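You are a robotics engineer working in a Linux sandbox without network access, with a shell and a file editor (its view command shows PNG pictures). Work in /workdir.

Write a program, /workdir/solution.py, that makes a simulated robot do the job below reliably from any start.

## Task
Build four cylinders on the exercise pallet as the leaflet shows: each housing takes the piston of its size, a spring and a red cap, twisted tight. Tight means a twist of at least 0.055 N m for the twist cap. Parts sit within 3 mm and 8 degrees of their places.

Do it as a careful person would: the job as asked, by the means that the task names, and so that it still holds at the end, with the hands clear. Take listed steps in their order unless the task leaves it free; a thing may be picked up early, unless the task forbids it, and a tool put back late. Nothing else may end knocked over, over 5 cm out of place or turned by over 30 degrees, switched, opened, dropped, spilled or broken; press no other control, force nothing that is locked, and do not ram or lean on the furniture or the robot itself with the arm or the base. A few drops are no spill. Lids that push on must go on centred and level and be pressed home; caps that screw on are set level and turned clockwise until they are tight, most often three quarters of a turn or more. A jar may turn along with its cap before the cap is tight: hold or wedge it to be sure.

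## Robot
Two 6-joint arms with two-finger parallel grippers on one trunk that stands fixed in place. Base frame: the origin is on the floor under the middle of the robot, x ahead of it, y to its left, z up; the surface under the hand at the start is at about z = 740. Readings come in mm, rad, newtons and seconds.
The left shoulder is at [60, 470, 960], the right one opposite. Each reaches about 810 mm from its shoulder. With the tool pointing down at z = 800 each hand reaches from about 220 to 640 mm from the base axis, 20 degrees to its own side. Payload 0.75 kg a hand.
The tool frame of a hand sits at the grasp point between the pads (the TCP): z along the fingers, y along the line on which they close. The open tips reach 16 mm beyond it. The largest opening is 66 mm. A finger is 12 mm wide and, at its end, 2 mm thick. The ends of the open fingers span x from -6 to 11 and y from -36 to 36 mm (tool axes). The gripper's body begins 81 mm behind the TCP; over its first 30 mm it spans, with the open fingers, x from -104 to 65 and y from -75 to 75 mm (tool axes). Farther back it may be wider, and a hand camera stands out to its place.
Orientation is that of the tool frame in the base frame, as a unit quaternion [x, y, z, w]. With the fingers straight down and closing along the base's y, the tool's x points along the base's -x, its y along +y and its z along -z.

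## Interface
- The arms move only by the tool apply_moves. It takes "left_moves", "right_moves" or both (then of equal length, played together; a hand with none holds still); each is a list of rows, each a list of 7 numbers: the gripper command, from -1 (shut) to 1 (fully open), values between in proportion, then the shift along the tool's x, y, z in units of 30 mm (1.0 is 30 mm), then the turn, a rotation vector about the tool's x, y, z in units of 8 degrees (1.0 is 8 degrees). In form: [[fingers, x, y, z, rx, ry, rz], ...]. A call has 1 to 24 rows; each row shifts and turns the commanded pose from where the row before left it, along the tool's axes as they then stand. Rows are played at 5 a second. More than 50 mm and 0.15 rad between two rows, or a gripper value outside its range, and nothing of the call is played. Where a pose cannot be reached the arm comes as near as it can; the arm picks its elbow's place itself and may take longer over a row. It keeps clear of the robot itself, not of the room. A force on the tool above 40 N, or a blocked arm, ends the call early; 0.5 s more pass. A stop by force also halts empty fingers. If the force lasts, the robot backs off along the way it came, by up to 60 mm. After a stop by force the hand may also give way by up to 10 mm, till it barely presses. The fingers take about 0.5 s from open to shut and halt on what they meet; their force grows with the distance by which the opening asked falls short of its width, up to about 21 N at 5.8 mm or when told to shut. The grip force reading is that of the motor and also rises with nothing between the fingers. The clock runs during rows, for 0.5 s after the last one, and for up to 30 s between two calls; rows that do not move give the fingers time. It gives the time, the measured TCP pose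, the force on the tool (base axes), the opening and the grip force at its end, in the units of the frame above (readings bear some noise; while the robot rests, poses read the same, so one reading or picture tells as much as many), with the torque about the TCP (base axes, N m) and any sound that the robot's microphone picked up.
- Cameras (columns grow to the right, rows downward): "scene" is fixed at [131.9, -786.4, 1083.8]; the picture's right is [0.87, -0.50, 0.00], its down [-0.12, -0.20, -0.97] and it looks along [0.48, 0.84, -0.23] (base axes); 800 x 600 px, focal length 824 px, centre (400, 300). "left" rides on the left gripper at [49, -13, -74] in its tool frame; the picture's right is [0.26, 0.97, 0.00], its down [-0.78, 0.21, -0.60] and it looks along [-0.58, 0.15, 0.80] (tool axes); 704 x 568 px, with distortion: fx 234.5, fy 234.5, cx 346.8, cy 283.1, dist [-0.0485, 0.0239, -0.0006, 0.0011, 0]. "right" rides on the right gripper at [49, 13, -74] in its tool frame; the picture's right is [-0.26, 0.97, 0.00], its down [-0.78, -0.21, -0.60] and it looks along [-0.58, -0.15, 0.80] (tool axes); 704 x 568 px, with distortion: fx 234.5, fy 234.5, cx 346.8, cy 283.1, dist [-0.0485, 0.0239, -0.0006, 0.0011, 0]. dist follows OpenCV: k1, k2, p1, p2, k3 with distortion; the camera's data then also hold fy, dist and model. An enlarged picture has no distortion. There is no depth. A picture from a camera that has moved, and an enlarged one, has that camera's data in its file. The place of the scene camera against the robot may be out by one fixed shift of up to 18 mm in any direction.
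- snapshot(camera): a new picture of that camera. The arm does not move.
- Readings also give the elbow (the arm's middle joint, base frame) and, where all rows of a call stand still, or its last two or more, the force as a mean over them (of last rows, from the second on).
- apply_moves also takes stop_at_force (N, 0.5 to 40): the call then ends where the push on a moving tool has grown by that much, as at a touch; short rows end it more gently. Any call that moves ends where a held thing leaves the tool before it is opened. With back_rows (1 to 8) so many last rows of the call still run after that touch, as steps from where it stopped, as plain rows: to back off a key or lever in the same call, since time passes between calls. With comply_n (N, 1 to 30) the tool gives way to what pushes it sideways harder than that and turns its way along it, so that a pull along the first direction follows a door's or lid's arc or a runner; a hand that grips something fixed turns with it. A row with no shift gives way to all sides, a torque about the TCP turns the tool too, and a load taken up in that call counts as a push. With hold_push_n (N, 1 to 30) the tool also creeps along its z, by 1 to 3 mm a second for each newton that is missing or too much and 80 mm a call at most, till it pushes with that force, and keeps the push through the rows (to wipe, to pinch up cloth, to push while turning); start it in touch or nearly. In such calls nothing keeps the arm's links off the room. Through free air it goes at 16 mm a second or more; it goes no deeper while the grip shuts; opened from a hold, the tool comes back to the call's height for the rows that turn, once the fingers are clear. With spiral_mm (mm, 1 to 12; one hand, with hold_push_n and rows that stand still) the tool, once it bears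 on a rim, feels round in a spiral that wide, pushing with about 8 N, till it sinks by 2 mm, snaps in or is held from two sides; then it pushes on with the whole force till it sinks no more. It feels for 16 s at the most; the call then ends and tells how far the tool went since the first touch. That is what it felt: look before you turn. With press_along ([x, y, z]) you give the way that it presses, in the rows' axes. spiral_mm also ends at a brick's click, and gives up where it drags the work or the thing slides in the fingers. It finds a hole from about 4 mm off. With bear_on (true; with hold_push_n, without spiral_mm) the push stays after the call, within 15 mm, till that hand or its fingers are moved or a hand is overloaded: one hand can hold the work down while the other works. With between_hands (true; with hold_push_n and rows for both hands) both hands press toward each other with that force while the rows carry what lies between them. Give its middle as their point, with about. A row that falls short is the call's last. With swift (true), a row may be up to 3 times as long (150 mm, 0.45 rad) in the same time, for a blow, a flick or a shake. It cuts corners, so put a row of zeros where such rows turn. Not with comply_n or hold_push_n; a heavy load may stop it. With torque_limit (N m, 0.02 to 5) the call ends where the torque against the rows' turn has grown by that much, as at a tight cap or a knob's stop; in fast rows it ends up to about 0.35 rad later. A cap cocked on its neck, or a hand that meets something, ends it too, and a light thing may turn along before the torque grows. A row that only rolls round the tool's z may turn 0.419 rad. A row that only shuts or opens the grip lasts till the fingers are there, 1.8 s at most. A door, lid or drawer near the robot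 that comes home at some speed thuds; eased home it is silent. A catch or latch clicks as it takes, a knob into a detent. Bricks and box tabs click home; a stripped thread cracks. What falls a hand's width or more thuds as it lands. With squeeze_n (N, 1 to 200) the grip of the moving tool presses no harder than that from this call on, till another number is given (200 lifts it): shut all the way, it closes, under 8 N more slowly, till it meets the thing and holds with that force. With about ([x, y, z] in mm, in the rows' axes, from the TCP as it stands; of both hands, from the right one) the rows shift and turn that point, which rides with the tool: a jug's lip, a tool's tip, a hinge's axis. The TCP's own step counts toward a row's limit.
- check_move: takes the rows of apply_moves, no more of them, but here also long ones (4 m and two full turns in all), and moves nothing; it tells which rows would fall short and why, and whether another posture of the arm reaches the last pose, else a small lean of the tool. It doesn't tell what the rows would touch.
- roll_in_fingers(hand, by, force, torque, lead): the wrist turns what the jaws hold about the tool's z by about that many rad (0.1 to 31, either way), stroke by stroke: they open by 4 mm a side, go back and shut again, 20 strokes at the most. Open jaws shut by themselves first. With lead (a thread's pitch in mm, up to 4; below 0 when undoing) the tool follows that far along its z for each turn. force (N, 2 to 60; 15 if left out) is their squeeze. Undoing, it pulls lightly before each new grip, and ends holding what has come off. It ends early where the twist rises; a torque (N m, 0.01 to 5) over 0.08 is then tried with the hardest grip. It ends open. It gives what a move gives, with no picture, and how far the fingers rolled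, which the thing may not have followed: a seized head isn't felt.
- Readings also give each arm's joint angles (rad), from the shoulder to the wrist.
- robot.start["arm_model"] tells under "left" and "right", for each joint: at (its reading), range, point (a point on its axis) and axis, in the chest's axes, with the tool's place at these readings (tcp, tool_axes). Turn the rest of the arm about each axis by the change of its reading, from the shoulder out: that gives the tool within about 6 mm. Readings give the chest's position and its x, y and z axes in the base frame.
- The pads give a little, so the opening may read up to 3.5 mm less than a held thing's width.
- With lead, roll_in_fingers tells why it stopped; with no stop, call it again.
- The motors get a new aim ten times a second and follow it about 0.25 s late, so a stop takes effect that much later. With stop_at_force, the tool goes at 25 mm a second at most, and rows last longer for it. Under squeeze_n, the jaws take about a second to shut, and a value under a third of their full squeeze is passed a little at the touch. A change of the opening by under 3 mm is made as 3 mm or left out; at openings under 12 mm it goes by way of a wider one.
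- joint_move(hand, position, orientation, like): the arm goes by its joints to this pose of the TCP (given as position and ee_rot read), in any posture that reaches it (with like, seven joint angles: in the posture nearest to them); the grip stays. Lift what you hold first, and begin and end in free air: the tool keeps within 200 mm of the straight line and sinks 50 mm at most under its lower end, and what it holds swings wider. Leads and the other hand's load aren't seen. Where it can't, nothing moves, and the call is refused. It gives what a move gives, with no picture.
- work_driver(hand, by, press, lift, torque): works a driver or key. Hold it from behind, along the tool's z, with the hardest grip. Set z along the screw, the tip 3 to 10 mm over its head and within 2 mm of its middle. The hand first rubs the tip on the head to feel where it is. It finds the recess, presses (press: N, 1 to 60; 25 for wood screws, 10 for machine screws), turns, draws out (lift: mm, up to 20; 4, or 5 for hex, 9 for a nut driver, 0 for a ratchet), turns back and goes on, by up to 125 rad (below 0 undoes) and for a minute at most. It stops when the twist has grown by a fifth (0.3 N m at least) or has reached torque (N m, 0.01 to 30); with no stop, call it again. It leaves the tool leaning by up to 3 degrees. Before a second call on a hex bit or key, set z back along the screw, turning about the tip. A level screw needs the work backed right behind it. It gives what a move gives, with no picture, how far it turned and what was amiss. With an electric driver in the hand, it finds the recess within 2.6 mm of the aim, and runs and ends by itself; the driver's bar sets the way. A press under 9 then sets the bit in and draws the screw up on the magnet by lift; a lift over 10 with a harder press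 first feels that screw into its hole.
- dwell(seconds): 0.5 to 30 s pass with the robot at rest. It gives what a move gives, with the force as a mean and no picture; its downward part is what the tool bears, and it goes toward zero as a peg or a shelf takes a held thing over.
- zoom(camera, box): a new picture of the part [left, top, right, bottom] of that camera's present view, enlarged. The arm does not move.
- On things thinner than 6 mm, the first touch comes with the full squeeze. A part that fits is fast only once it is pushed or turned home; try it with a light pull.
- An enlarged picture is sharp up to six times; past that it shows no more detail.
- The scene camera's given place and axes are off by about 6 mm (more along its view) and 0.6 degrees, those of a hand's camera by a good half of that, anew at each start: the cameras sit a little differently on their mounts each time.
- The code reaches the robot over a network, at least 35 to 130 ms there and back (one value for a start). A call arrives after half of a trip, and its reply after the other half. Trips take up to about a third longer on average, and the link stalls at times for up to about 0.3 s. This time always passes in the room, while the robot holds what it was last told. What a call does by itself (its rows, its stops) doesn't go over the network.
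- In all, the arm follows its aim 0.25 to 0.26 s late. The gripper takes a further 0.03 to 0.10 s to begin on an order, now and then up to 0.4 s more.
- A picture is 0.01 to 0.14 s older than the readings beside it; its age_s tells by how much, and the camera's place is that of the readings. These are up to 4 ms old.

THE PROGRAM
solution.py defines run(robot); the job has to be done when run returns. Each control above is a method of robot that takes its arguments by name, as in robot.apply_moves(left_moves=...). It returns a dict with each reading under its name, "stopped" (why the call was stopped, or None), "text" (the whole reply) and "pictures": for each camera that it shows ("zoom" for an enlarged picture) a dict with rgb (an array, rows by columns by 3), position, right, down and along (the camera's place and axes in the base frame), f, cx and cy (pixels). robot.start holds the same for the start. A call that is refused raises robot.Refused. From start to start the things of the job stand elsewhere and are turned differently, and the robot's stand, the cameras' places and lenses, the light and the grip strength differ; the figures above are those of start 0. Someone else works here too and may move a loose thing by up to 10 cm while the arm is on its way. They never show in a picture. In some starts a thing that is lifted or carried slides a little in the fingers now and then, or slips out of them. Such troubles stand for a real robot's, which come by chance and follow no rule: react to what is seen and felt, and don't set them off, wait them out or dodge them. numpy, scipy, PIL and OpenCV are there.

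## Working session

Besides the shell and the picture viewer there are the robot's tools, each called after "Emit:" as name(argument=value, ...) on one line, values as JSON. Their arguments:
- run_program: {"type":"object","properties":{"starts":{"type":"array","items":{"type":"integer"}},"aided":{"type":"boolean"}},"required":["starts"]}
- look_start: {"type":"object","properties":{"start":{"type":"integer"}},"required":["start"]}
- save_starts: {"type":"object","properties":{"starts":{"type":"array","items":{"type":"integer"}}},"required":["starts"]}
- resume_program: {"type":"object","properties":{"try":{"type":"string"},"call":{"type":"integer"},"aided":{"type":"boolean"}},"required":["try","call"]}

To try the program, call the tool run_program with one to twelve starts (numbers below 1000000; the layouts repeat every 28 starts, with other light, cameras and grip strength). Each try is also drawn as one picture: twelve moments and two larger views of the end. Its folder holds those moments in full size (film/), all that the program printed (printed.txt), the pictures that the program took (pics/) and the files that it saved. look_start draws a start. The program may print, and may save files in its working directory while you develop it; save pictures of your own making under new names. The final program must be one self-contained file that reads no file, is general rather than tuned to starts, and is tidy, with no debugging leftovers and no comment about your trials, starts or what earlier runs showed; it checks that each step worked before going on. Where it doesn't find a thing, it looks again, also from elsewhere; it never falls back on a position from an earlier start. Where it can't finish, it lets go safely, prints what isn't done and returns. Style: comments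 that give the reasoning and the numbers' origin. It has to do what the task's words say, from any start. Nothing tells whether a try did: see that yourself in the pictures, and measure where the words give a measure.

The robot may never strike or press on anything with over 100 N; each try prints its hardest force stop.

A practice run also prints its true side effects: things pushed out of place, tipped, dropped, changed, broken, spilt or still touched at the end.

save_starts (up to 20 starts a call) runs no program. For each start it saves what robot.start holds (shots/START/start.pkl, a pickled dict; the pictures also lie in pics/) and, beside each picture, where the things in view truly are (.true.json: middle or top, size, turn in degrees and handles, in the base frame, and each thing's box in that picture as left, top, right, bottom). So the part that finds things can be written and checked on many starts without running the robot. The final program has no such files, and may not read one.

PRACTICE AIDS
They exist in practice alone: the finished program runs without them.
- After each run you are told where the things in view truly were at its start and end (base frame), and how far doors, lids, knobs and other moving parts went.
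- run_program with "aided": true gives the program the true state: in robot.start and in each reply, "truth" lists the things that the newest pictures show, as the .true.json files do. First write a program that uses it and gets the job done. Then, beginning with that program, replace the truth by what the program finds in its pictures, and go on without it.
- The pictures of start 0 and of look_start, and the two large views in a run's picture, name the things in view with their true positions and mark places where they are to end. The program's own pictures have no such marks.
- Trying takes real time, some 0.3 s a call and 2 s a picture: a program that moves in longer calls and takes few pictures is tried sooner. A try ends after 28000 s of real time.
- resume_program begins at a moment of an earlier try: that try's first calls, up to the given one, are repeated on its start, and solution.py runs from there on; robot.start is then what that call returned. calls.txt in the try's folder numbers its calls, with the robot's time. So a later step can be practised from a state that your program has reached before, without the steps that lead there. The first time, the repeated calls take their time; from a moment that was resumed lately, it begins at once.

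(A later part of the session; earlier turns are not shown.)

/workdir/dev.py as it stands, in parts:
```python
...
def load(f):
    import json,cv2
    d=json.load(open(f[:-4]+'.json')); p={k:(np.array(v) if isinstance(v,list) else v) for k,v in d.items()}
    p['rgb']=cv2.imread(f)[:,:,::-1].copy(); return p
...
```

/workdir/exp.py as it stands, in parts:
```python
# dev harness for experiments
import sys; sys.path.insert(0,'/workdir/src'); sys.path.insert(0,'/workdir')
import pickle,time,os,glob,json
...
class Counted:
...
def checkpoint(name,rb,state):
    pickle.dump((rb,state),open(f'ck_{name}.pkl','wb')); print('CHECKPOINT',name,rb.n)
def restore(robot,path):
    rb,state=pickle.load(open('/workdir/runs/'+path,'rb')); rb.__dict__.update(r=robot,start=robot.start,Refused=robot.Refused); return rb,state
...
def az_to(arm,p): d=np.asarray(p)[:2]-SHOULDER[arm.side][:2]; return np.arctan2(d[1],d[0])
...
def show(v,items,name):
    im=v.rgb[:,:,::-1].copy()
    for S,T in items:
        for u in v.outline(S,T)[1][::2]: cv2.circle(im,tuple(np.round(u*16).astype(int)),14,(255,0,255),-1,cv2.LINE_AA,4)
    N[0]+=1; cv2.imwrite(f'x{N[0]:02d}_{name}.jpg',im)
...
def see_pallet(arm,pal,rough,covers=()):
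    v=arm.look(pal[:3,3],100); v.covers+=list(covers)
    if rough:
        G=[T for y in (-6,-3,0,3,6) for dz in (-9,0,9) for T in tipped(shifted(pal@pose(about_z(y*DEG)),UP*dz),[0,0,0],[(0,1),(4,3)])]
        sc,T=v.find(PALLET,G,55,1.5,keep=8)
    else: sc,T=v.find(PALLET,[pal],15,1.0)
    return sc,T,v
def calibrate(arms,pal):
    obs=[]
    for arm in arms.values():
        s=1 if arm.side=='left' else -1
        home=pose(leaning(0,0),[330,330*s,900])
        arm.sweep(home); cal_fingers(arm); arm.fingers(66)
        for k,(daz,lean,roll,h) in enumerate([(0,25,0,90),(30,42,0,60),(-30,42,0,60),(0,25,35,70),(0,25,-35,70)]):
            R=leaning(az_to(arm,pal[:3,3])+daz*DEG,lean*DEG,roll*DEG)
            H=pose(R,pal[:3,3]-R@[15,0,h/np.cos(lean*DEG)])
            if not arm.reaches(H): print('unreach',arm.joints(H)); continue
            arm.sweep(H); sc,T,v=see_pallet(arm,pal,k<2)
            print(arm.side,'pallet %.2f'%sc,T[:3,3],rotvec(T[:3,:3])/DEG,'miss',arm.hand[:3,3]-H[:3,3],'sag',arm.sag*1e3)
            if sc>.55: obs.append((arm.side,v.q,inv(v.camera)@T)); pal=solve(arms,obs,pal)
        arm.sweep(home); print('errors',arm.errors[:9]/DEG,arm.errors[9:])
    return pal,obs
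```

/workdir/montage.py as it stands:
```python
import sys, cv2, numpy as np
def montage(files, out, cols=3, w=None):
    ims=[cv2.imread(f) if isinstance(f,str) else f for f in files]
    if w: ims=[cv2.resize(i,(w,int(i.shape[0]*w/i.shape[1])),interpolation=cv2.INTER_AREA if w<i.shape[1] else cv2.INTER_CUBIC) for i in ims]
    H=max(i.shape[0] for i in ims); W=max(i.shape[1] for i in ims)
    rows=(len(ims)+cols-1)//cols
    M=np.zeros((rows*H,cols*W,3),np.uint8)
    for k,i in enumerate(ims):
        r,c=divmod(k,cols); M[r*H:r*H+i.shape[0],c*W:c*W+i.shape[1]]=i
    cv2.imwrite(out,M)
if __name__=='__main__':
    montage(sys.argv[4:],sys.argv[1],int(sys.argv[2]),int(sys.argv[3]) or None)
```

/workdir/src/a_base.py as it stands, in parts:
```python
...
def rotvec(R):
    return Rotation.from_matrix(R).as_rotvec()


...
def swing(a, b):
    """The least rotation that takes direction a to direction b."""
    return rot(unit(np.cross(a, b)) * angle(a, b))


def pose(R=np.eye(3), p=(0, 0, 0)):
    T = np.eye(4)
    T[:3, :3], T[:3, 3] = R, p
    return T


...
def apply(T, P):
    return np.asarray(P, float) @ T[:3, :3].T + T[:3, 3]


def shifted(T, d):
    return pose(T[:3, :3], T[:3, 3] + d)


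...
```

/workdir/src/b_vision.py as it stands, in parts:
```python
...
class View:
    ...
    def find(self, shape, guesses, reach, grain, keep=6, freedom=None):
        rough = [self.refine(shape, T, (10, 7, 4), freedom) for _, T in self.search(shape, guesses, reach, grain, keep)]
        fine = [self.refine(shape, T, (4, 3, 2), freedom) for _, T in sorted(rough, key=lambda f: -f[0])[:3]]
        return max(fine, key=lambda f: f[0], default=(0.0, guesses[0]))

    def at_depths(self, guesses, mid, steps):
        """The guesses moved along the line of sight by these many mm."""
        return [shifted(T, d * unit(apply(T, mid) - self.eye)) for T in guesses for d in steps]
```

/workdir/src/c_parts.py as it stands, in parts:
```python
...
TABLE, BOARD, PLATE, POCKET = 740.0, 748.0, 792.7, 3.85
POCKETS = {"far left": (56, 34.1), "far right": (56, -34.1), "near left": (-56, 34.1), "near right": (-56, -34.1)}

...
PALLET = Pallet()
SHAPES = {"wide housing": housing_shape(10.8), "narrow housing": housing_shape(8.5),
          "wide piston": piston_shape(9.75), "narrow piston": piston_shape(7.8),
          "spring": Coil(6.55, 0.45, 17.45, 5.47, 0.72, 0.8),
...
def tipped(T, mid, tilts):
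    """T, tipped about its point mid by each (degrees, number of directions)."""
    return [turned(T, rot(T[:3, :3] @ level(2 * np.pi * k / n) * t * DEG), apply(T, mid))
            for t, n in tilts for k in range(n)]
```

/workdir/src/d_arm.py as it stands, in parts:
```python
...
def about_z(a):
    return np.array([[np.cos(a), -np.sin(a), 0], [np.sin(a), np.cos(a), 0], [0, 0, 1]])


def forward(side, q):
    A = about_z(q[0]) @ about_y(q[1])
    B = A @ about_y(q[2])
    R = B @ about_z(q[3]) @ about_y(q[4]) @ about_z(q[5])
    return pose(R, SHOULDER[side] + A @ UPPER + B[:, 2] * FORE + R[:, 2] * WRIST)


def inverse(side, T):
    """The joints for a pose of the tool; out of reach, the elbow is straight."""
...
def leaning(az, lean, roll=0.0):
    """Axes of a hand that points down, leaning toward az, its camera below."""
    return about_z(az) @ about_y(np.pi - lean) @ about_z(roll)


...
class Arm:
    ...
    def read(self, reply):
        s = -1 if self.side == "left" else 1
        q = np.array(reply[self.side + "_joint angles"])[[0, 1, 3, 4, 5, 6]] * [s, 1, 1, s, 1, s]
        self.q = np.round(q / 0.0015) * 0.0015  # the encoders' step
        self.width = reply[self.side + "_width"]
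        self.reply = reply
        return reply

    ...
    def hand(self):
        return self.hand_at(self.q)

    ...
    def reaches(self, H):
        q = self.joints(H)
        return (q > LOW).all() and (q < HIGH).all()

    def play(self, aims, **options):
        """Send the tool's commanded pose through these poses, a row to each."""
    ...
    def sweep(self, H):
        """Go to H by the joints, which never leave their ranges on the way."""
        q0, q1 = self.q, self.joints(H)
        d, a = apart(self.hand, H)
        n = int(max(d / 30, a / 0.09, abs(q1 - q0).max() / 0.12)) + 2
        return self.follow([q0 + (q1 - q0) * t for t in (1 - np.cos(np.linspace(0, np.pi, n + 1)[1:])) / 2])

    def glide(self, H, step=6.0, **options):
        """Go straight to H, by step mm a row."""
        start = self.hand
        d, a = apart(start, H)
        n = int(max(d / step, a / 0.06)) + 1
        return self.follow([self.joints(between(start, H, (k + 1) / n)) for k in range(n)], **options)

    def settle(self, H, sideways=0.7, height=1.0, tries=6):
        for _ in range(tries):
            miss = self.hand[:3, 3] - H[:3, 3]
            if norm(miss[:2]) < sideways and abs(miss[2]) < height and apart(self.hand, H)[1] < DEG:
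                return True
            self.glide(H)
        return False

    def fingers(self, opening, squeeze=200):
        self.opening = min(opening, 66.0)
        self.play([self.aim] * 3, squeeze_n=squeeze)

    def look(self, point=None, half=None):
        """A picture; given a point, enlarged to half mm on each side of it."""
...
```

```bash
cd /workdir && cat >> exp.py <<'E'

GRAIN={'housing':1.0,'piston':.7,'spring':.5,'cap':1.0}
def see(arm,kind,T,reach=12,tilts=((0,1),),depths=(-6,0,6),covers=(),tag='',half=None,v=None):
    S=SHAPES[kind]; mid=[0,0,S.height/2]
    if v is None: v=arm.look(apply(T,mid),half or S.radius+reach+6); v.covers+=list(covers)
    G=tipped(T,mid,tilts)
    if kind=='spring': G=[g@pose(about_z(a)) for g in G for a in np.arange(6)*np.pi/3]
    sc,X=v.find(S,v.at_depths(G,mid,depths),reach,GRAIN[kind.split()[-1]])
    print('  see',tag,kind,'%.2f'%sc,X[:3,3],'d',X[:3,3]-T[:3,3],'axis',X[:2,2]/DEG); show(v,[(S,X)],tag)
    return sc,X,v
def rep(arm,tag,H=None):
    r=arm.reply; s=arm.side
    print(tag,'#%d'%arm.robot.n,'hand',arm.hand[:3,3],'' if H is None else 'miss %s %s'%(arm.hand[:3,3]-H[:3,3],rotvec(arm.hand[:3,:3]@H[:3,:3].T)/DEG),'F',r[s+'_force'],'T',r[s+'_ft_torque'],'w',r[s+'_width'],r[s+'_gripper_force'],r.get('sound',''))
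def least_lean(arm,p,lo=10):
    for l in range(lo,60):
        if all(arm.reaches(pose(leaning(az_to(arm,p),l*DEG),np.asarray(p)+UP*dz)) for dz in (-3,30)): return l*DEG
def pick(arm,kind,c,h,opening,lean,squeeze=200,deep=2):
    S=SHAPES[kind]; T=pose(p=np.array(c)-UP*S.height/2); R=leaning(az_to(arm,c),lean)
    def grasp(T,back): return pose(R,apply(T,[0,0,h])+R[:,2]*(deep-back))
    arm.opening=opening
    arm.sweep(shifted(grasp(T,30),UP*50)); arm.glide(grasp(T,35),12)
    sc,T,v=see(arm,kind,T,25,((0,1),(5,3)),(-14,-7,0,7,14),tag='pre')
    arm.glide(grasp(T,18)); sc,T,v=see(arm,kind,T,8,tag='near'); 
    H=grasp(T,0); arm.glide(H,4); rep(arm,'at',H); arm.settle(H); rep(arm,'settled',H)
    sc,T,v=see(arm,kind,T,6,tag='at')
    arm.fingers(0,squeeze); rep(arm,'shut',H); X=inv(arm.hand)@T
    arm.glide(shifted(H,UP*30),5); rep(arm,'lifted')
    sc,T,v=see(arm,kind,arm.hand@X,8,((0,1),(8,4)),tag='held'); X=inv(arm.hand)@T; print('  in hand',X[:3,3])
    return X
def hand_for(arm,X,p,az):
    """hand pose that holds the part upright with its foot at p, tool leaning toward az"""
    R=swing(X[:3,2],UP); z=R[:,2]; R=about_z(az-np.arctan2(z[1],z[0]))@R
    return pose(R,p-R@X[:3,3])
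E
cat > solution.py <<'E'
import sys; sys.path.insert(0,'/workdir')
from exp import *
def run(robot):
    rb,(arms,pal,obs)=restore(robot,'014_start26/ck_cal.pkl'); L=arms['left']
    P=apply(pal,[*POCKETS['near right'],-POCKET]); lean=25*DEG; print(least_lean(L,P)/DEG)
    X=pick(L,'wide housing',[600,168,760],15,56,lean); S=SHAPES['wide housing']
    L.glide(shifted(L.hand,UP*50),12)
    az=az_to(L,P); L.sweep(hand_for(L,X,P+UP*45,az)); L.glide(hand_for(L,X,P+UP*20,az))
    for k in range(2):
        sc,T,v=see(L,'wide housing',L.hand@X,6,tag='held'); X=inv(L.hand)@T
        sc,Tp,v=see_pallet(L,pal,False,[(S,T)]); show(v,[(PALLET,Tp),(S,T)],'pal'); P=apply(Tp,[*POCKETS['near right'],-POCKET]); print('pallet %.2f'%sc,P,rotvec(Tp[:3,:3])/DEG)
        H=hand_for(L,X,P+UP*9,az); L.glide(H,4); L.settle(H); rep(L,'hover',H)
    H=hand_for(L,X,P-UP*2,az); L.glide(H,3); rep(L,'down',H)
    sc,T,v=see(L,'wide housing',L.hand@X,6,tag='down'); print('off',T[:3,3]-P)
    L.fingers(52); rep(L,'open',H); L.glide(shifted(H,UP*30-H[:3,2]*10),6)
    sc,T,v=see(L,'wide housing',pose(p=P),8,tag='placed')
    sc,Tp,v=see_pallet(L,pal,False,[(S,T)]); show(v,[(PALLET,Tp),(S,T)],'pal'); print('in pallet',(inv(Tp)@T)[:3,3],(inv(Tp)@T)[:2,2]/DEG)
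    Th=T; L.glide(shifted(L.hand,UP*30),12)
    checkpoint('housing',rb,(arms,pal,obs,Th))
    X=pick(L,'wide piston',[551,247,760],19,30,lean); S2=SHAPES['wide piston']
    L.glide(shifted(L.hand,UP*70),12)
    P=Th[:3,3]; L.sweep(hand_for(L,X,P+UP*55,az)); L.glide(hand_for(L,X,P+UP*35,az))
    for k in range(2):
        sc,T,v=see(L,'wide piston',L.hand@X,6,tag='held'); X=inv(L.hand)@T
        sc,Th,v=see(L,'wide housing',Th,8,covers=[(S2,T)],tag='target'); P=Th[:3,3]
        H=hand_for(L,X,P+UP*29,az); L.glide(H,4); L.settle(H); rep(L,'hover',H)
    H=hand_for(L,X,P+UP*13,az); L.glide(H,3); rep(L,'down',H)
    show(L.look(P+UP*25,30),[],'down')
    L.fingers(16); rep(L,'open',H); L.glide(shifted(H,UP*20-H[:3,2]*5),6)
    sc,T,v=see(L,'wide piston',pose(p=P+UP*4),8,covers=[(S,Th)],tag='placed',half=30)
    L.glide(shifted(L.hand,UP*40),12); L.sweep(pose(leaning(0,0),[330,330,900]))
    checkpoint('piston',rb,(arms,pal,obs,Th))
E
```

```text
(no output)
```

Emit:
resume_program(try="014_start26", call=35)

```text
start 26: the program ran to its end; ended at 155 s after 83 calls; force stops 0; side effects: none; picture: runs/015_start26/film.png
truly, at the start (base frame, mm): narrow housing middle [600.0, 300.0, 760.0], turned -179.0 degrees; narrow piston middle [486.0, 313.0, 760.0], turned 21.0 degrees; piston spring middle [540.0, -155.0, 756.0], turned 30.0 degrees; wide housing middle [600.0, 168.0, 760.0], turned 167.0 degrees; wide piston middle [478.0, 186.0, 760.0], turned -10.0 degrees; piston spring middle [560.0, -365.0, 756.0], turned 165.0 degrees; wide housing middle [631.0, 399.0, 760.0], turned 124.0 degrees; wide piston middle [472.0, 395.0, 760.0], turned -10.0 degrees; piston spring middle [489.0, -248.0, 756.0], turned -163.0 degrees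; wide housing middle [459.0, 251.0, 759.0], turned 5.0 degrees; wide piston middle [551.0, 247.0, 760.0], turned 45.0 degrees; piston spring middle [420.0, -209.0, 748.0], turned 55.0 degrees; twist cap middle [610.0, -126.0, 762.0], turned -90.0 degrees; twist cap middle [610.0, -195.0, 762.0], turned -65.0 degrees; twist cap middle [610.0, -265.0, 762.0], turned -40.0 degrees; twist cap middle [610.0, -334.0, 762.0], turned -15.0 degrees
truly, at the end (base frame, mm): narrow housing middle [600.0, 300.0, 760.0], turned -179.0 degrees; narrow piston middle [486.0, 313.0, 760.0], turned 21.0 degrees; piston spring middle [540.0, -155.0, 756.0], turned 30.0 degrees; wide housing middle [464.0, 1.0, 801.0], turned 153.0 degrees; wide piston middle [478.0, 186.0, 760.0], turned -10.0 degrees; piston spring middle [560.0, -365.0, 756.0], turned 165.0 degrees; wide housing middle [631.0, 399.0, 760.0], turned 124.0 degrees; wide piston middle [472.0, 395.0, 760.0], turned -10.0 degrees; piston spring middle [489.0, -248.0, 756.0], turned -163.0 degrees; wide housing middle [459.0, 251.0, 759.0], turned 5.0 degrees; wide piston middle [579.0, 226.0, 760.0], turned 61.0 degrees; piston spring middle [420.0, -209.0, 748.0], turned 55.0 degrees; twist cap middle [610.0, -126.0, 762.0], turned -90.0 degrees; twist cap middle [610.0, -195.0, 762.0], turned -65.0 degrees; twist cap middle [610.0, -265.0, 762.0], turned -40.0 degrees; twist cap middle [610.0, -334.0, 762.0], turned -15.0 degrees
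11, 0.03] w 38.8 20.7 
down #68 hand [464.94  -8.86 806.41] miss [ 3.46 -3.1   5.18] [-0.52 -0.35 -0.1 ] F [-7.2, 7.4, 5.9] T [0.24, -0.03, 0.02] w 38.8 20.3 
  see down wide housing 0.82 [463.67  -7.45 792.38] d [-0.01  0.03  0.01] axis [-0.36  0.48]
off [ 3.53 -3.19  3.17]
open #70 hand [464.06  -8.16 800.9 ] miss [ 2.58 -2.4  -0.33] [-0.29  0.04  0.09] F [-4.1, 4.4, 1.3] T [0.11, 0.03, -0.01] w 51.7 0.0 
  see placed wide housing 0.37 [461.58  -5.67 792.23] d [ 1.44 -1.41  3.01] axis [-2.74  3.38]
in pallet [-55.61 -35.55  -0.62] [-2.7   3.45]
CHECKPOINT housing 74
  see pre wide piston 0.83 [549.69 242.57 749.52] d [-1.31 -4.43  1.72] axis [-0.55  0.09]
  see near wide piston 0.71 [549.23 242.67 749.43] d [-0.46  0.1  -0.09] axis [-0.52  0.01]
at #80 hand [549.73 239.55 765.58] miss [-0.1  -2.77 -1.03] [-0.28  0.15  0.05] F [-6.1, 3.4, 1.4] T [0.02, 0.1, 0.03] w 29.8 0.0 
settled #86 hand [543.5  242.58 763.38] miss [-6.32  0.26 -3.23] [ 0.28  0.55 -0.21] F [2.5, -0.4, 1.8] T [0.01, 0.12, 0.05] w 29.8 0.1 
  see at wide piston 0.64 [550.06 241.77 749.87] d [ 0.83 -0.9   0.45] axis [-0.54  0.21]
shut #88 hand [542.63 242.85 762.59] miss [-7.2   0.53 -4.02] [ 0.26  0.66 -0.15] F [-0.3, -0.7, 1.6] T [0.0, -0.03, -0.03] w 0.0 16.5 
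lifted #89 hand [551.08 241.27 801.09]  F [0.6, -0.5, -3.9] T [-0.09, -0.07, 0.01] w 0.0 16.3 
  see held wide piston 0.00 [567.58 238.19 789.81] d [ 8.86 -1.92  1.3 ] axis [-9.42  0.64]
  in hand [-9.9   4.03 17.16]
  see held wide piston 0.00 [457.    -2.23 830.16] d [-3.78  2.21  4.1 ] axis [ 0.34 -0.22]
  see target wide housing 0.79 [463.1   -7.53 791.76] d [ 1.52 -1.86 -0.47] axis [-5.94  6.34]
hover #102 hand [454.4    0.41 828.42] miss [ 0.74  3.73 -2.15] [0.42 0.23 0.16] F [7.5, -9.7, -2.0] T [-0.19, -0.06, 0.03] w 0.0 16.4 
  see held wide piston 0.00 [460.01  -1.51 822.65] d [-3.79  2.18  4.1 ] axis [ 0.24 -0.42]
  see target wide housing 0.78 [463.51  -6.91 791.81] d [0.42 0.62 0.05] axis [-5.92  6.34]
hover #111 hand [459.8   -4.7  828.03] miss [1.91 0.23 1.48] [ 0.02 -0.49 -0.07] F [-7.1, 8.7, -0.4] T [-0.05, 0.01, 0.02] w 0.0 16.1 
down #112 hand [457.36  -5.25 813.99] miss [-0.53 -0.31  3.44] [-0.46 -0.06  0.02] F [1.5, 0.9, 6.3] T [0.19, 0.11, -0.03] w 0.0 16.9 
open #114 hand [455.88  -5.54 811.97] miss [-2.01 -0.61  1.42] [-0.13  0.1   0.05] F [-5.0, 6.6, 5.2] T [-0.11, -0.04, -0.02] w 15.6 0.1 
  see placed wide piston 0.20 [459.85 -14.47 800.11] d [-3.67 -7.57  4.3 ] axis [-0.38  6.56]
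CHECKPOINT piston 118
```

```bash
cd /workdir && head -22 runs/015_start26/printed.txt; cd runs/015_start26; ls; python3 ../../montage.py ../../v/a.png 4 400 x0[1-9]*.jpg x1[0-2]*.jpg
```

```text
10.0
  see pre wide housing 0.86 [597.01 161.83 749.26] d [-2.99 -6.17  1.76] axis [-0.06 -0.01]
  see near wide housing 0.82 [597.35 162.86 748.77] d [ 0.34  1.02 -0.49] axis [-0.05 -0.1 ]
at #41 hand [597.54 163.24 762.54] miss [-0.53  0.82  0.59] [ 0.07 -0.12  0.17] F [-8.1, 4.7, 1.4] T [0.04, 0.11, 0.02] w 55.9 0.0 
settled #42 hand [598.37 161.92 762.62] miss [ 0.3  -0.5   0.67] [ 0.09  0.07 -0.12] F [-5.0, 3.3, 2.2] T [0.02, 0.09, 0.03] w 55.9 0.0 
  see at wide housing 0.83 [597.67 163.68 748.85] d [0.32 0.82 0.08] axis [-0.06 -0.16]
shut #44 hand [598.81 160.61 763.69] miss [ 0.74 -1.81  1.73] [ 0.08 -0.12  0.12] F [-6.2, 4.4, 2.1] T [-0.11, -0.11, -0.01] w 38.8 21.4 
lifted #45 hand [595.57 163.62 791.13]  F [8.8, -5.6, -3.9] T [-0.08, -0.09, 0.0] w 38.8 21.3 
  see held wide housing 0.80 [593.8  164.64 777.11] d [-0.6  -2.09  0.81] axis [ 0.05 -0.34]
  in hand [ 7.74 -0.01 11.86]
  see held wide housing 0.82 [458.19  -2.15 809.58] d [-0.02  0.01  0.01] axis [ 0.13 -0.31]
pallet 0.75 [461.38  -3.   788.94] [ 0.29 -0.22 -0.13]
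hover #58 hand [464.61  -7.04 817.56] miss [ 1.88 -2.54  5.61] [-0.26 -0.12 -0.  ] F [-5.8, 8.2, 0.2] T [-0.08, -0.12, -0.03] w 38.8 21.1 
  see held wide housing 0.82 [463.29  -5.6  803.54] d [ 0.    0.01 -0.  ] axis [-0.13  0.26]
pallet 0.75 [460.13  -4.26 789.22] [ 0.04  0.02 -0.27]
hover #67 hand [460.83  -3.57 813.33] miss [-0.65  2.19  1.1 ] [ 0.19 -0.4   0.01] F [7.5, -8.9, -2.5] T [0.06, 0.11, 0.03] w 38.8 20.7 
down #68 hand [464.94  -8.86 806.41] miss [ 3.46 -3.1   5.18] [-0.52 -0.35 -0.1 ] F [-7.2, 7.4, 5.9] T [0.24, -0.03, 0.02] w 38.8 20.3 
  see down wide housing 0.82 [463.67  -7.45 792.38] d [-0.01  0.03  0.01] axis [-0.36  0.48]
off [ 3.53 -3.19  3.17]
open #70 hand [464.06  -8.16 800.9 ] miss [ 2.58 -2.4  -0.33] [-0.29  0.04  0.09] F [-4.1, 4.4, 1.3] T [0.11, 0.03, -0.01] w 51.7 0.0 
  see placed wide housing 0.37 [461.58  -5.67 792.23] d [ 1.44 -1.41  3.01] axis [-2.74  3.38]
in pallet [-55.61 -35.55  -0.62] [-2.7   3.45]
calls.txt
ck_housing.pkl
ck_piston.pkl
film
film.png
pics
printed.txt
solution.py
x01_pre.jpg
x02_near.jpg
x03_at.jpg
x04_held.jpg
x05_held.jpg
x06_pal.jpg
x07_held.jpg
x08_pal.jpg
x09_down.jpg
x10_placed.jpg
x11_pal.jpg
x12_pre.jpg
x13_near.jpg
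x14_at.jpg
x15_held.jpg
x16_held.jpg
x17_target.jpg
x18_held.jpg
x19_target.jpg
x20_down.jpg
x21_placed.jpg
```

View /workdir/v/a.png

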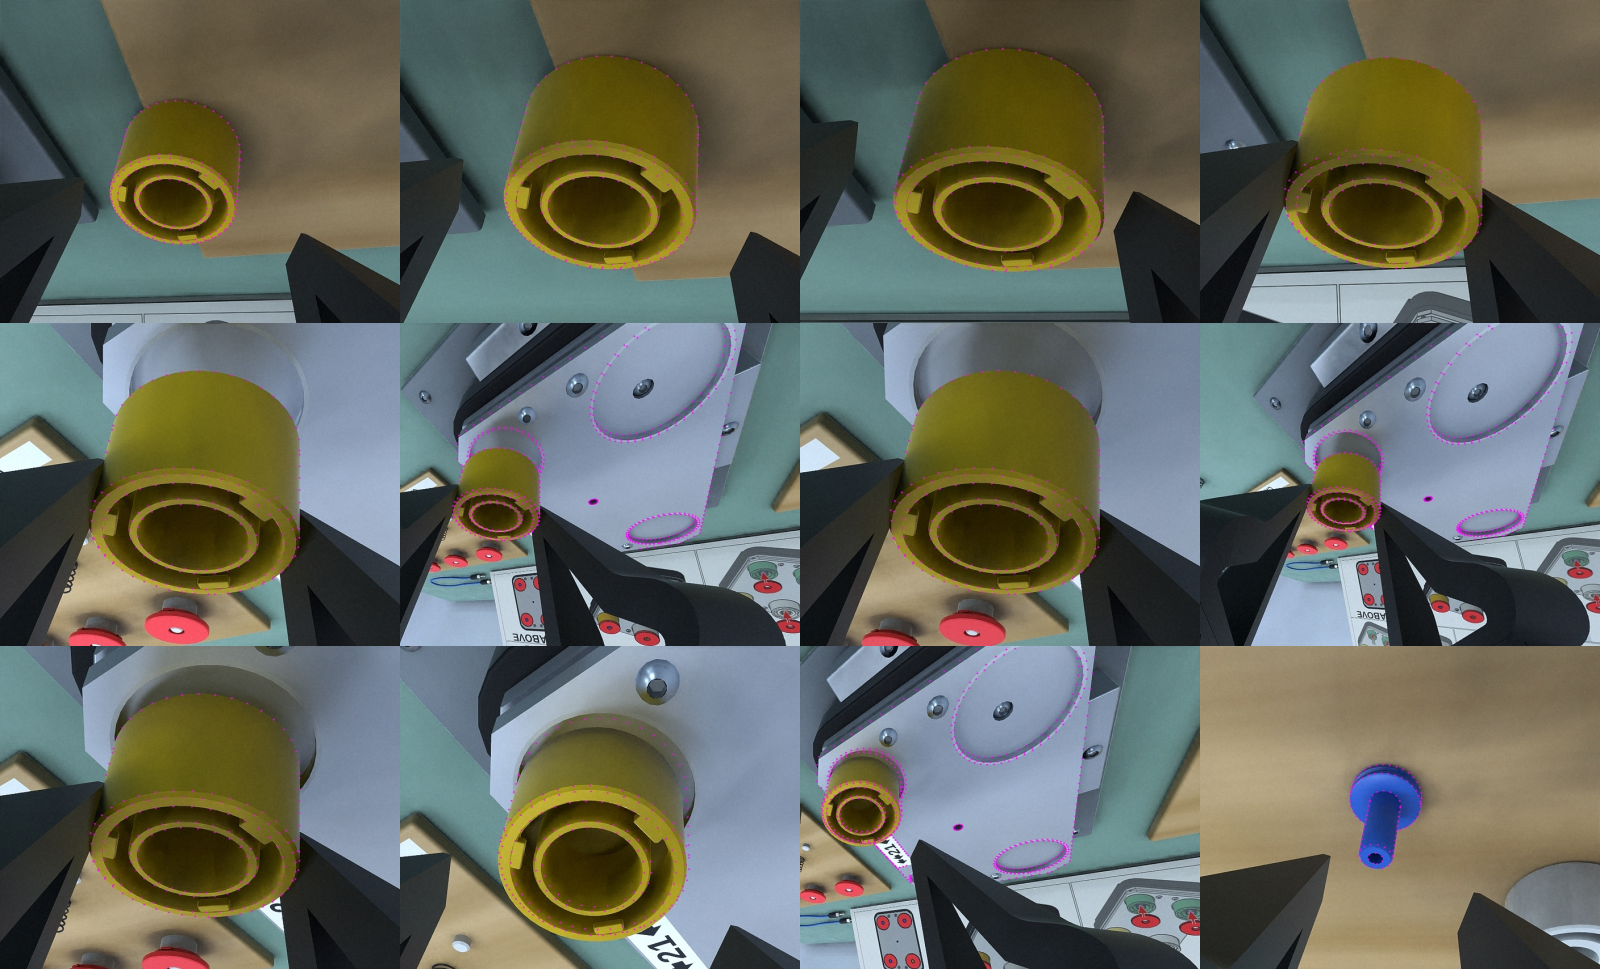

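```bash
cd /workdir && cat > solution.py <<'E'
import sys; sys.path.insert(0,'/workdir')
from exp import *
def run(robot):
    rb=Counted(robot); L=Arm(rb,'left'); data=[]
    rng=np.random.default_rng(1)
    def jm(T):
        L.read(rb.joint_move(hand='left',position=[float(x) for x in T[:3,3]],orientation=[float(x) for x in Rotation.from_matrix(T[:3,:3]).as_quat()])); L.aim=T
    for P,lean in (([464,1,830],25),([576,1,830],40),([550,300,830],20)):
        T=pose(leaning(az_to(L,P),lean*DEG),P); jm(T); c=inverse('left',T); c0=c.copy()
        data.append(('sync',c.copy(),L.q.copy(),L.reply['time_s']))
        # random steps in joint space, all joints at once
        for i in range(110):
            amp=np.array([5,30,20,10,10,10])/1000
            if i%2==0: new=c0+rng.uniform(-1,1,6)*amp*1.2
            else: new=c+rng.uniform(-1,1,6)*amp*.25
            n=1 if (i//2)%2==0 else 4
            L.play([forward('left',c+(new-c)*(k+1)/n) for k in range(n)]+[forward('left',new)]); c=new
            data.append((n,c.copy(),L.q.copy(),L.reply['time_s']))
    pickle.dump(data,open('ctl.pkl','wb'))
E
```

```text
(no output)
```

Emit:
run_program(starts=[26])

```text
start 26: the program ran to its end; ended at 426 s after 333 calls; force stops 1, the hardest at 40 N; side effects: none; picture: runs/016_start26/film.png
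truly, at the start (base frame, mm): narrow housing middle [600.0, 300.0, 760.0], turned -179.0 degrees; narrow piston middle [486.0, 313.0, 760.0], turned 21.0 degrees; piston spring middle [540.0, -155.0, 756.0], turned 30.0 degrees; wide housing middle [600.0, 168.0, 760.0], turned 167.0 degrees; wide piston middle [478.0, 186.0, 760.0], turned -10.0 degrees; piston spring middle [560.0, -365.0, 756.0], turned 165.0 degrees; wide housing middle [631.0, 399.0, 760.0], turned 124.0 degrees; wide piston middle [472.0, 395.0, 760.0], turned -10.0 degrees; piston spring middle [489.0, -248.0, 756.0], turned -163.0 degrees; wide housing middle [459.0, 251.0, 759.0], turned 5.0 degrees; wide piston middle [551.0, 247.0, 760.0], turned 45.0 degrees; piston spring middle [420.0, -209.0, 748.0], turned 55.0 degrees; twist cap middle [610.0, -126.0, 762.0], turned -90.0 degrees; twist cap middle [610.0, -195.0, 762.0], turned -65.0 degrees; twist cap middle [610.0, -265.0, 762.0], turned -40.0 degrees; twist cap middle [610.0, -334.0, 762.0], turned -15.0 degrees
truly, at the end (base frame, mm): narrow housing middle [600.0, 300.0, 760.0], turned -179.0 degrees; narrow piston middle [486.0, 313.0, 760.0], turned 21.0 degrees; piston spring middle [540.0, -155.0, 756.0], turned 30.0 degrees; wide housing middle [600.0, 168.0, 760.0], turned 167.0 degrees; wide piston middle [478.0, 186.0, 760.0], turned -10.0 degrees; piston spring middle [560.0, -365.0, 756.0], turned 165.0 degrees; wide housing middle [631.0, 399.0, 760.0], turned 124.0 degrees; wide piston middle [472.0, 395.0, 760.0], turned -10.0 degrees; piston spring middle [489.0, -248.0, 756.0], turned -163.0 degrees; wide housing middle [459.0, 251.0, 759.0], turned 5.0 degrees; wide piston middle [551.0, 247.0, 760.0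], turned 45.0 degrees; piston spring middle [420.0, -209.0, 748.0], turned 55.0 degrees; twist cap middle [610.0, -126.0, 762.0], turned -90.0 degrees; twist cap middle [610.0, -195.0, 762.0], turned -65.0 degrees; twist cap middle [610.0, -265.0, 762.0], turned -40.0 degrees; twist cap middle [610.0, -334.0, 762.0], turned -15.0 degrees
```

```bash
cd /workdir && cat runs/016_start26/printed.txt; python3 - <<'E'
import pickle,numpy as np
np.set_printoptions(precision=1,suppress=True,linewidth=200,formatter={'float':lambda x:'%6.1f'%x})
D=pickle.load(open('runs/016_start26/ctl.pkl','rb'))
for a,b in list(zip(D,D[1:]))[:45]:
    print(b[0],'dc',(b[1]-a[1])*1e3,'dq',(b[2]-a[2])*1e3,'lead',(b[1]-b[2])*1e3)
for d in D:
    if d[0]=='sync': print((d[1]-d[2])*1e3)
E
```

```text
1 dc [   0.1   32.4  -17.1   10.8   -4.5   -1.8] dq [   0.0   24.0  -18.0   13.5   -6.0   -6.0] lead [   4.4    3.5  -21.1   -5.7   -0.8    8.7]
1 dc [   0.8   -1.4    0.5   -2.4    1.3    0.2] dq [   0.0    1.5    0.0    0.0   -1.5    0.0] lead [   5.2    0.6  -20.6   -8.1    2.0    8.9]
4 dc [  -3.0  -10.3    7.1   -9.5   -5.5   -0.7] dq [   1.5    1.5   -7.5  -15.0    0.0    9.0] lead [   0.7  -11.2   -6.0   -2.6   -3.5   -0.8]
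4 dc [  -0.7   -3.6    2.5   -1.1   -0.1    2.4] dq [   0.0    0.0    0.0    0.0    0.0    0.0] lead [  -0.0  -14.8   -3.5   -3.7   -3.6    1.6]
1 dc [   8.3   -1.0    8.9   -3.1    0.7   11.2] dq [   0.0    0.0    4.5    0.0   -3.0    4.5] lead [   8.3  -15.8    1.0   -6.9    0.1    8.3]
1 dc [   0.0   -5.8    1.2    1.4    0.6    2.1] dq [   0.0    0.0    1.5   -1.5    0.0   10.5] lead [   8.4  -21.5    0.7   -4.0    0.7   -0.1]
4 dc [ -11.1   -8.4   -5.2   -6.5   11.0   -4.9] dq [   0.0   -1.5   -1.5    1.5   12.0   -4.5] lead [  -2.7  -28.4   -3.0  -12.0   -0.4   -0.5]
4 dc [   0.2   -3.6    3.4    0.0    0.1    1.3] dq [  -1.5   -1.5    0.0    0.0    1.5   -7.5] lead [  -1.0  -30.5    0.4  -12.0   -1.8    8.2]
1 dc [   1.1   24.6    7.4   17.3  -10.8   -2.5] dq [  -1.5    0.0    1.5    7.5   -3.0    7.5] lead [   1.6   -5.9    6.3   -2.1   -9.7   -1.7]
1 dc [  -0.8   -6.3    3.6    1.8    1.9   -0.1] dq [   0.0    0.0    1.5    3.0   -1.5    0.0] lead [   0.8  -12.2    8.3   -3.3   -6.3   -1.9]
4 dc [   2.3  -52.2   -5.4   -3.4   13.6  -12.4] dq [   0.0  -24.0    3.0    0.0   16.5  -18.0] lead [   3.1  -40.5   -0.0   -6.7   -9.2    3.8]
4 dc [  -0.7    2.1    3.1    2.3   -1.7   -0.1] dq [   0.0   -3.0    0.0    0.0   -3.0    0.0] lead [   2.4  -35.4    3.0   -4.4   -7.9    3.7]
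1 dc [   8.2   27.8   -5.7  -19.0   -2.1   15.4] dq [   9.0    3.0    0.0  -25.5    0.0   22.5] lead [   1.5  -10.5   -2.7    2.1  -10.1   -3.4]
1 dc [   0.8    5.8    1.6   -1.3    1.3   -1.4] dq [   0.0    1.5    3.0    4.5   -9.0   -9.0] lead [   2.3   -6.2   -4.1   -3.7    0.3    4.1]
4 dc [  -1.6  -31.7    9.7    4.6   -8.5  -13.0] dq [   0.0    0.0    0.0    7.5    1.5  -15.0] lead [   0.8  -37.9    5.6   -6.6   -9.8    6.1]
4 dc [   0.5   -4.8   -1.0   -2.5   -1.2   -0.4] dq [   0.0    0.0    0.0   -6.0   -1.5    1.5] lead [   1.2  -42.8    4.6   -3.0   -9.4    4.2]
1 dc [  -9.2   45.9  -20.3   15.9    7.9    3.1] dq [  -6.0   10.5    0.0    6.0    0.0    6.0] lead [  -1.9   -7.4  -15.8    6.9   -1.6    1.3]
1 dc [   0.9    2.0    3.1   -0.8    0.2   -1.5] dq [   0.0    3.0   -3.0    0.0    1.5    7.5] lead [  -1.0   -8.4   -9.7    6.1   -2.8   -7.7]
4 dc [   9.8  -30.1   -9.0  -14.9   -9.7    9.5] dq [   3.0    0.0  -12.0    1.5   -3.0   -3.0] lead [   5.7  -38.5   -6.7  -10.2   -9.6    4.8]
4 dc [   0.5   -5.6   -1.2   -0.4    0.8   -0.2] dq [   3.0   -1.5   -6.0   -1.5    3.0    0.0] lead [   3.2  -42.5   -1.9   -9.1  -11.7    4.6]
1 dc [  -5.4   48.5   23.8    7.4    3.7   -9.3] dq [   0.0    9.0   18.0   -1.5   -4.5    1.5] lead [  -2.2   -3.0    3.8   -0.2   -3.5   -6.2]
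1 dc [  -1.0   -4.5   -2.2   -0.9   -0.9    0.4] dq [   0.0    0.0   -1.5    1.5    1.5    6.0] lead [  -3.2   -7.5    3.2   -2.7   -5.9  -11.8]
4 dc [   5.6   -0.2    5.3   10.4    4.5   12.8] dq [  -3.0   -1.5    4.5    6.0   -3.0    7.5] lead [   5.4   -6.2    4.0    1.7    1.6   -6.5]
4 dc [   0.5    0.0   -4.2   -0.1   -1.4   -1.8] dq [   0.0    0.0   -3.0    3.0    6.0    0.0] lead [   5.9   -6.2    2.7   -1.3   -5.9   -8.3]
1 dc [  -6.1    0.7  -19.6    0.3   -0.3  -16.6] dq [   0.0    3.0   -6.0   -3.0    0.0  -21.0] lead [  -0.1   -8.4  -10.9    2.0   -6.1   -3.9]
1 dc [   1.2   -1.5   -2.0    1.7   -1.9    1.2] dq [   0.0    1.5   -3.0    4.5  -10.5   -3.0] lead [   1.0  -11.4   -9.9   -0.8    2.5    0.2]
4 dc [  -5.0  -26.8   -1.0    0.0   -1.4   18.6] dq [   0.0   -1.5   -1.5    3.0    7.5   15.0] lead [  -4.0  -36.7   -9.4   -3.8   -6.4    3.9]
4 dc [   0.3    2.9    0.2   -1.0   -0.5    2.2] dq [  -3.0   -1.5    1.5    0.0   -7.5    0.0] lead [  -0.6  -32.3  -10.7   -4.8    0.6    6.1]
1 dc [  -0.2   40.0   25.1  -10.6    6.6  -16.5] dq [   0.0    0.0    9.0   -9.0    3.0    6.0] lead [  -0.8    7.7    5.4   -6.4    4.1  -16.4]
1 dc [  -0.3    0.1   -4.8   -0.0    2.4   -1.1] dq [   0.0    0.0    0.0    0.0    0.0    0.0] lead [  -1.1    7.7    0.5   -6.4    6.5  -17.4]
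4 dc [   6.9  -39.3  -21.5   13.1  -17.4   -0.8] dq [   6.0    0.0   -1.5    0.0   -7.5  -10.5] lead [  -0.2  -31.6  -19.5    6.7   -3.4   -7.7]
4 dc [   1.2   -3.6    3.5    0.5    1.5    0.7] dq [   1.5   -1.5   -1.5   -1.5    0.0    4.5] lead [  -0.5  -33.6  -14.5    8.7   -1.8  -11.6]
1 dc [  -5.9   26.5  -12.3  -11.5    7.0    3.5] dq [   0.0    0.0   -3.0   -4.5    1.5    1.5] lead [  -6.4   -7.2  -23.8    1.7    3.7   -9.6]
1 dc [  -0.9   -4.2    0.6   -0.6    1.5    0.5] dq [   0.0    0.0   -3.0    0.0    1.5    0.0] lead [  -7.3  -11.3  -20.1    1.2    3.6   -9.0]
4 dc [   6.9    2.1   27.0   -3.3    8.4   -5.9] dq [   0.0    0.0    9.0    0.0    9.0  -12.0] lead [  -0.4   -9.2   -2.1   -2.1    3.0   -3.0]
4 dc [  -1.1    6.9    0.4    1.4    0.1    0.6] dq [  -1.5    0.0    0.0    0.0    0.0    7.5] lead [   0.1   -2.3   -1.7   -0.7    3.2   -9.9]
1 dc [  -8.9  -46.2    3.1    5.4  -15.1   16.3] dq [  -7.5  -10.5    0.0    6.0   -7.5    4.5] lead [  -1.3  -38.0    1.4   -1.3   -4.4    1.8]
1 dc [  -0.9    0.2   -3.6    1.1   -1.1   -1.8] dq [  -1.5    0.0    3.0    0.0    3.0    1.5] lead [  -0.7  -37.9   -5.2   -0.2   -8.6   -1.5]
4 dc [   1.0   -1.0  -19.6   -1.9    8.1    2.0] dq [   0.0   -6.0   -6.0   -4.5   -3.0    0.0] lead [   0.3  -32.9  -18.8    2.4    2.6    0.5]
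4 dc [   1.1    4.4    1.7    1.7    2.2   -2.4] dq [   0.0    0.0    0.0    4.5    4.5   -1.5] lead [   1.5  -28.4  -17.1   -0.4    0.3   -0.4]
1 dc [  -0.3    8.9   -6.4   -0.2   -6.8  -14.2] dq [   0.0   -1.5   -1.5    0.0    0.0   -7.5] lead [   1.2  -18.0  -22.0   -0.6   -6.5   -7.2]
1 dc [  -0.5   -6.0    2.4    0.8    0.5   -2.3] dq [   0.0    0.0    0.0    0.0   -9.0   -9.0] lead [   0.7  -24.1  -19.6    0.1    3.0   -0.5]
4 dc [   4.3   29.4    0.6   -5.9   -6.3   -2.0] dq [   1.5   10.5   -6.0   -7.5    1.5   -1.5] lead [   3.4   -5.1  -13.0    1.8   -4.8   -1.0]
4 dc [  -0.7   -1.3   -0.4    1.9   -0.9   -2.4] dq [   0.0    0.0    0.0   -3.0   -1.5    0.0] lead [   2.7   -6.4  -13.4    6.7   -4.2   -3.4]
1 dc [   5.5  -43.6   -2.7   11.9   18.5    8.5] dq [   9.0  -22.5    0.0   10.5   12.0    6.0] lead [  -0.8  -27.5  -16.1    8.1    2.3   -0.9]
[   4.3   -5.0  -22.0   -3.0   -2.3    4.5]
[ 108.3  129.8 -225.6   10.5 -148.7   16.5]
[  -3.9  -33.1    2.3    3.0   -4.2   -3.0]
```

```bash
cd /workdir && for f in t15.py t16.py t17.py; do echo "== $f"; cat $f; done; python3 - <<'E'
import pickle,numpy as np
np.set_printoptions(precision=1,suppress=True,linewidth=200,formatter={'float':lambda x:'%6.1f'%x})
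D=pickle.load(open('runs/016_start26/ctl.pkl','rb'))
for seg in range(3):
    S=D[seg*111:(seg+1)*111]; L=np.array([(d[1]-d[2])*1e3 for d in S])
    print(seg,'mean',L.mean(0),'sd',L.std(0)); print('  first/last',L[:30].mean(0),L[-30:].mean(0))
E
```

```text
== t15.py
from dev import *
import itertools,warnings; warnings.simplefilter('ignore')
d=pickle.load(open('runs/012_start0/ctl.pkl','rb'))
d=[x for x in d if x[0]!='wait']
grp=np.cumsum([x[0]=='start' for x in d])
Rc=Rot.from_matrix([x[2] for x in d]); E=np.array([ik('left',x[1],x[2])-np.array(x[5])[[0,1,3,4,5,6]] for x in d])
J=np.array([[ (ik('left',x[1],rotv(a*1e-5)@x[2])-ik('left',x[1],x[2]))/1e-5 for a in np.eye(3)] for x in d])
def rnd(mode,r):
    if mode=='rv': return Rot.from_rotvec(np.round(r.as_rotvec(),2))
    if mode=='q2': return Rot.from_quat(np.round(r.as_quat(),2))
    if mode=='none': return r
    if mode=='deg': return Rot.from_euler('xyz',np.round(r.as_euler('xyz',True)),True)
    return Rot.from_euler(mode,np.round(r.as_euler(mode),2))
def cost(mode,D):
    r=Rot.from_rotvec(D)*Rc; w=(rnd(mode,r)*r.inv()).as_rotvec(); e=E+np.einsum('ni,nij->nj',w,J)
    return np.sqrt(np.mean([e[grp==g][:,3:].var(0).mean() for g in (1,2,3)]))*1e3
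cube=Rot.create_group('O'); Ds=Rot.from_rotvec(np.array(list(itertools.product(range(-9,10,3),repeat=3)))*1e-3)
def rnd2(mode,r):
    if mode=='rv-':
        v=r.as_rotvec(); n=np.linalg.norm(v,axis=1)[:,None]; return Rot.from_rotvec(np.round(v/n*(n-2*np.pi),2))
    return rnd(mode,r)
out=[]
for mode in ('rv','rv-','xyz','q2'):
  for ci in range(24):
    b=[]
    for k in range(len(Ds)):
        r=Ds[k]*Rc*cube[ci]; w=(rnd2(mode,r)*r.inv()).as_rotvec(); e=E+np.einsum('ni,nij->nj',w,J)
        b.append(np.sqrt(np.mean([e[grp==g][:,3:].var(0).mean() for g in (1,2,3)]))*1e3)
    out.append((round(min(b),2),mode,np.round(cube[ci].as_rotvec(),2).tolist(),Ds[int(np.argmin(b))].as_rotvec()*1e3))
for o in sorted(out,key=lambda o:o[0])[:8]: print(o)
== t16.py
from dev import *
import itertools,warnings; warnings.simplefilter('ignore')
d=pickle.load(open('runs/012_start0/ctl.pkl','rb')); d2=pickle.load(open('runs/013_start0/ctl.pkl','rb'))
d=d+d2
prev=[d[0]]+d[:-1]
keep=[i for i,x in enumerate(d) if x[0] not in('wait','rep','repr')]
prev=[prev[i] for i in keep]; d=[d[i] for i in keep]
grp=np.cumsum([x[0]=='start' for x in d])
Rc=Rot.from_matrix([x[2] for x in d]); E=np.array([ik('left',x[1],x[2])-np.array(x[5])[[0,1,3,4,5,6]] for x in d])
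M={'now':Rot.from_matrix([x[4] for x in d]),'prev':Rot.from_matrix([x[4] for x in prev])}
J=np.array([[ (ik('left',x[1],rotv(a*1e-5)@x[2])-ik('left',x[1],x[2]))/1e-5 for a in np.eye(3)] for x in d])
def cost(w):
    e=E+np.einsum('ni,nij->nj',w,J); return np.sqrt(np.mean([e[grp==g][:,3:].var(0).mean() for g in (1,2,3,4)]))*1e3
print(cost(np.zeros((len(d),3))))
for m in M:
  for fr in ('base','tool'):
   for st in (.01,np.radians(.8),np.radians(.5)):
    o=[]
    for D in itertools.product(range(-12,13,2),repeat=3):
        r=Rot.from_rotvec(np.array(D)*1e-3)*Rc
        a=Rot.from_rotvec(np.round((r*M[m].inv()).as_rotvec()/st)*st)*M[m] if fr=='base' else M[m]*Rot.from_rotvec(np.round((M[m].inv()*r).as_rotvec()/st)*st)
        o.append((round(cost((a*r.inv()).as_rotvec()),2),D))
    print(m,fr,round(st,4),sorted(o)[:3],flush=True)
== t17.py
from dev import *
d=pickle.load(open('runs/012_start0/ctl.pkl','rb'))
grp=np.cumsum([x[0]=='start' for x in d])
def jac(h,q):
    p,R=fk(h,q); return np.array([np.r_[(fk(h,q+e*1e-6)[0]-p)/1e3,logr(fk(h,q+e*1e-6)[1]@R.T)]/1e-6 for e in np.eye(6)]).T
Q=np.array([np.array(x[5])[[0,1,3,4,5,6]] for x in d]); E=np.array([ik('left',x[1],x[2]) for x in d])-Q
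tau=np.array([jac('left',q).T@np.r_[x[7],x[8]] for q,x in zip(Q,d)])
tags=np.array([x[0] for x in d])
for g in (1,2,3):
    m=grp==g; print('q',Q[m].mean(0))
    for j in range(6):
        a,b=np.polyfit(E[m,j],tau[m,j],1); r=tau[m,j]-a*E[m,j]-b
        print('  J',j+1,'k %.1f'%-a,'zero at %.1f'%(-b/a*1e3),'res %.3f'%r.std(),'tau range',np.percentile(tau[m,j],[2,98]),'e range',np.percentile(E[m,j]*1e3,[2,98]))
m=np.where((grp==2)&(tags=='j1'))[0]
for i in m[::2]: print(np.round(E[i]*1e3),tau[i])
0 mean [   0.5  -17.5   -6.9   -0.6   -2.9   -2.4] sd [   3.1   14.4    8.4    4.1    4.6    5.9]
  first/last [   1.6  -17.2   -3.6   -3.6   -3.9    0.5] [   0.5  -17.5   -4.0    0.1   -4.9   -2.2]
1 mean [ 119.9  144.4 -238.9   -1.4 -165.7   36.0] sd [   3.3   20.7   18.0    4.3   15.3    9.1]
  first/last [ 118.2  145.0 -237.3    0.7 -166.9   33.4] [ 119.7  139.2 -231.4   -2.6 -168.7   37.3]
2 mean [   0.3  -20.1   -6.8    0.5   -3.7    0.4] sd [   2.8   12.0    7.0    3.2    3.6    4.6]
  first/last [  -1.3  -21.3   -4.1    1.2   -3.2   -1.7] [   1.6  -18.4  -10.4    0.9   -3.3    1.5]
```

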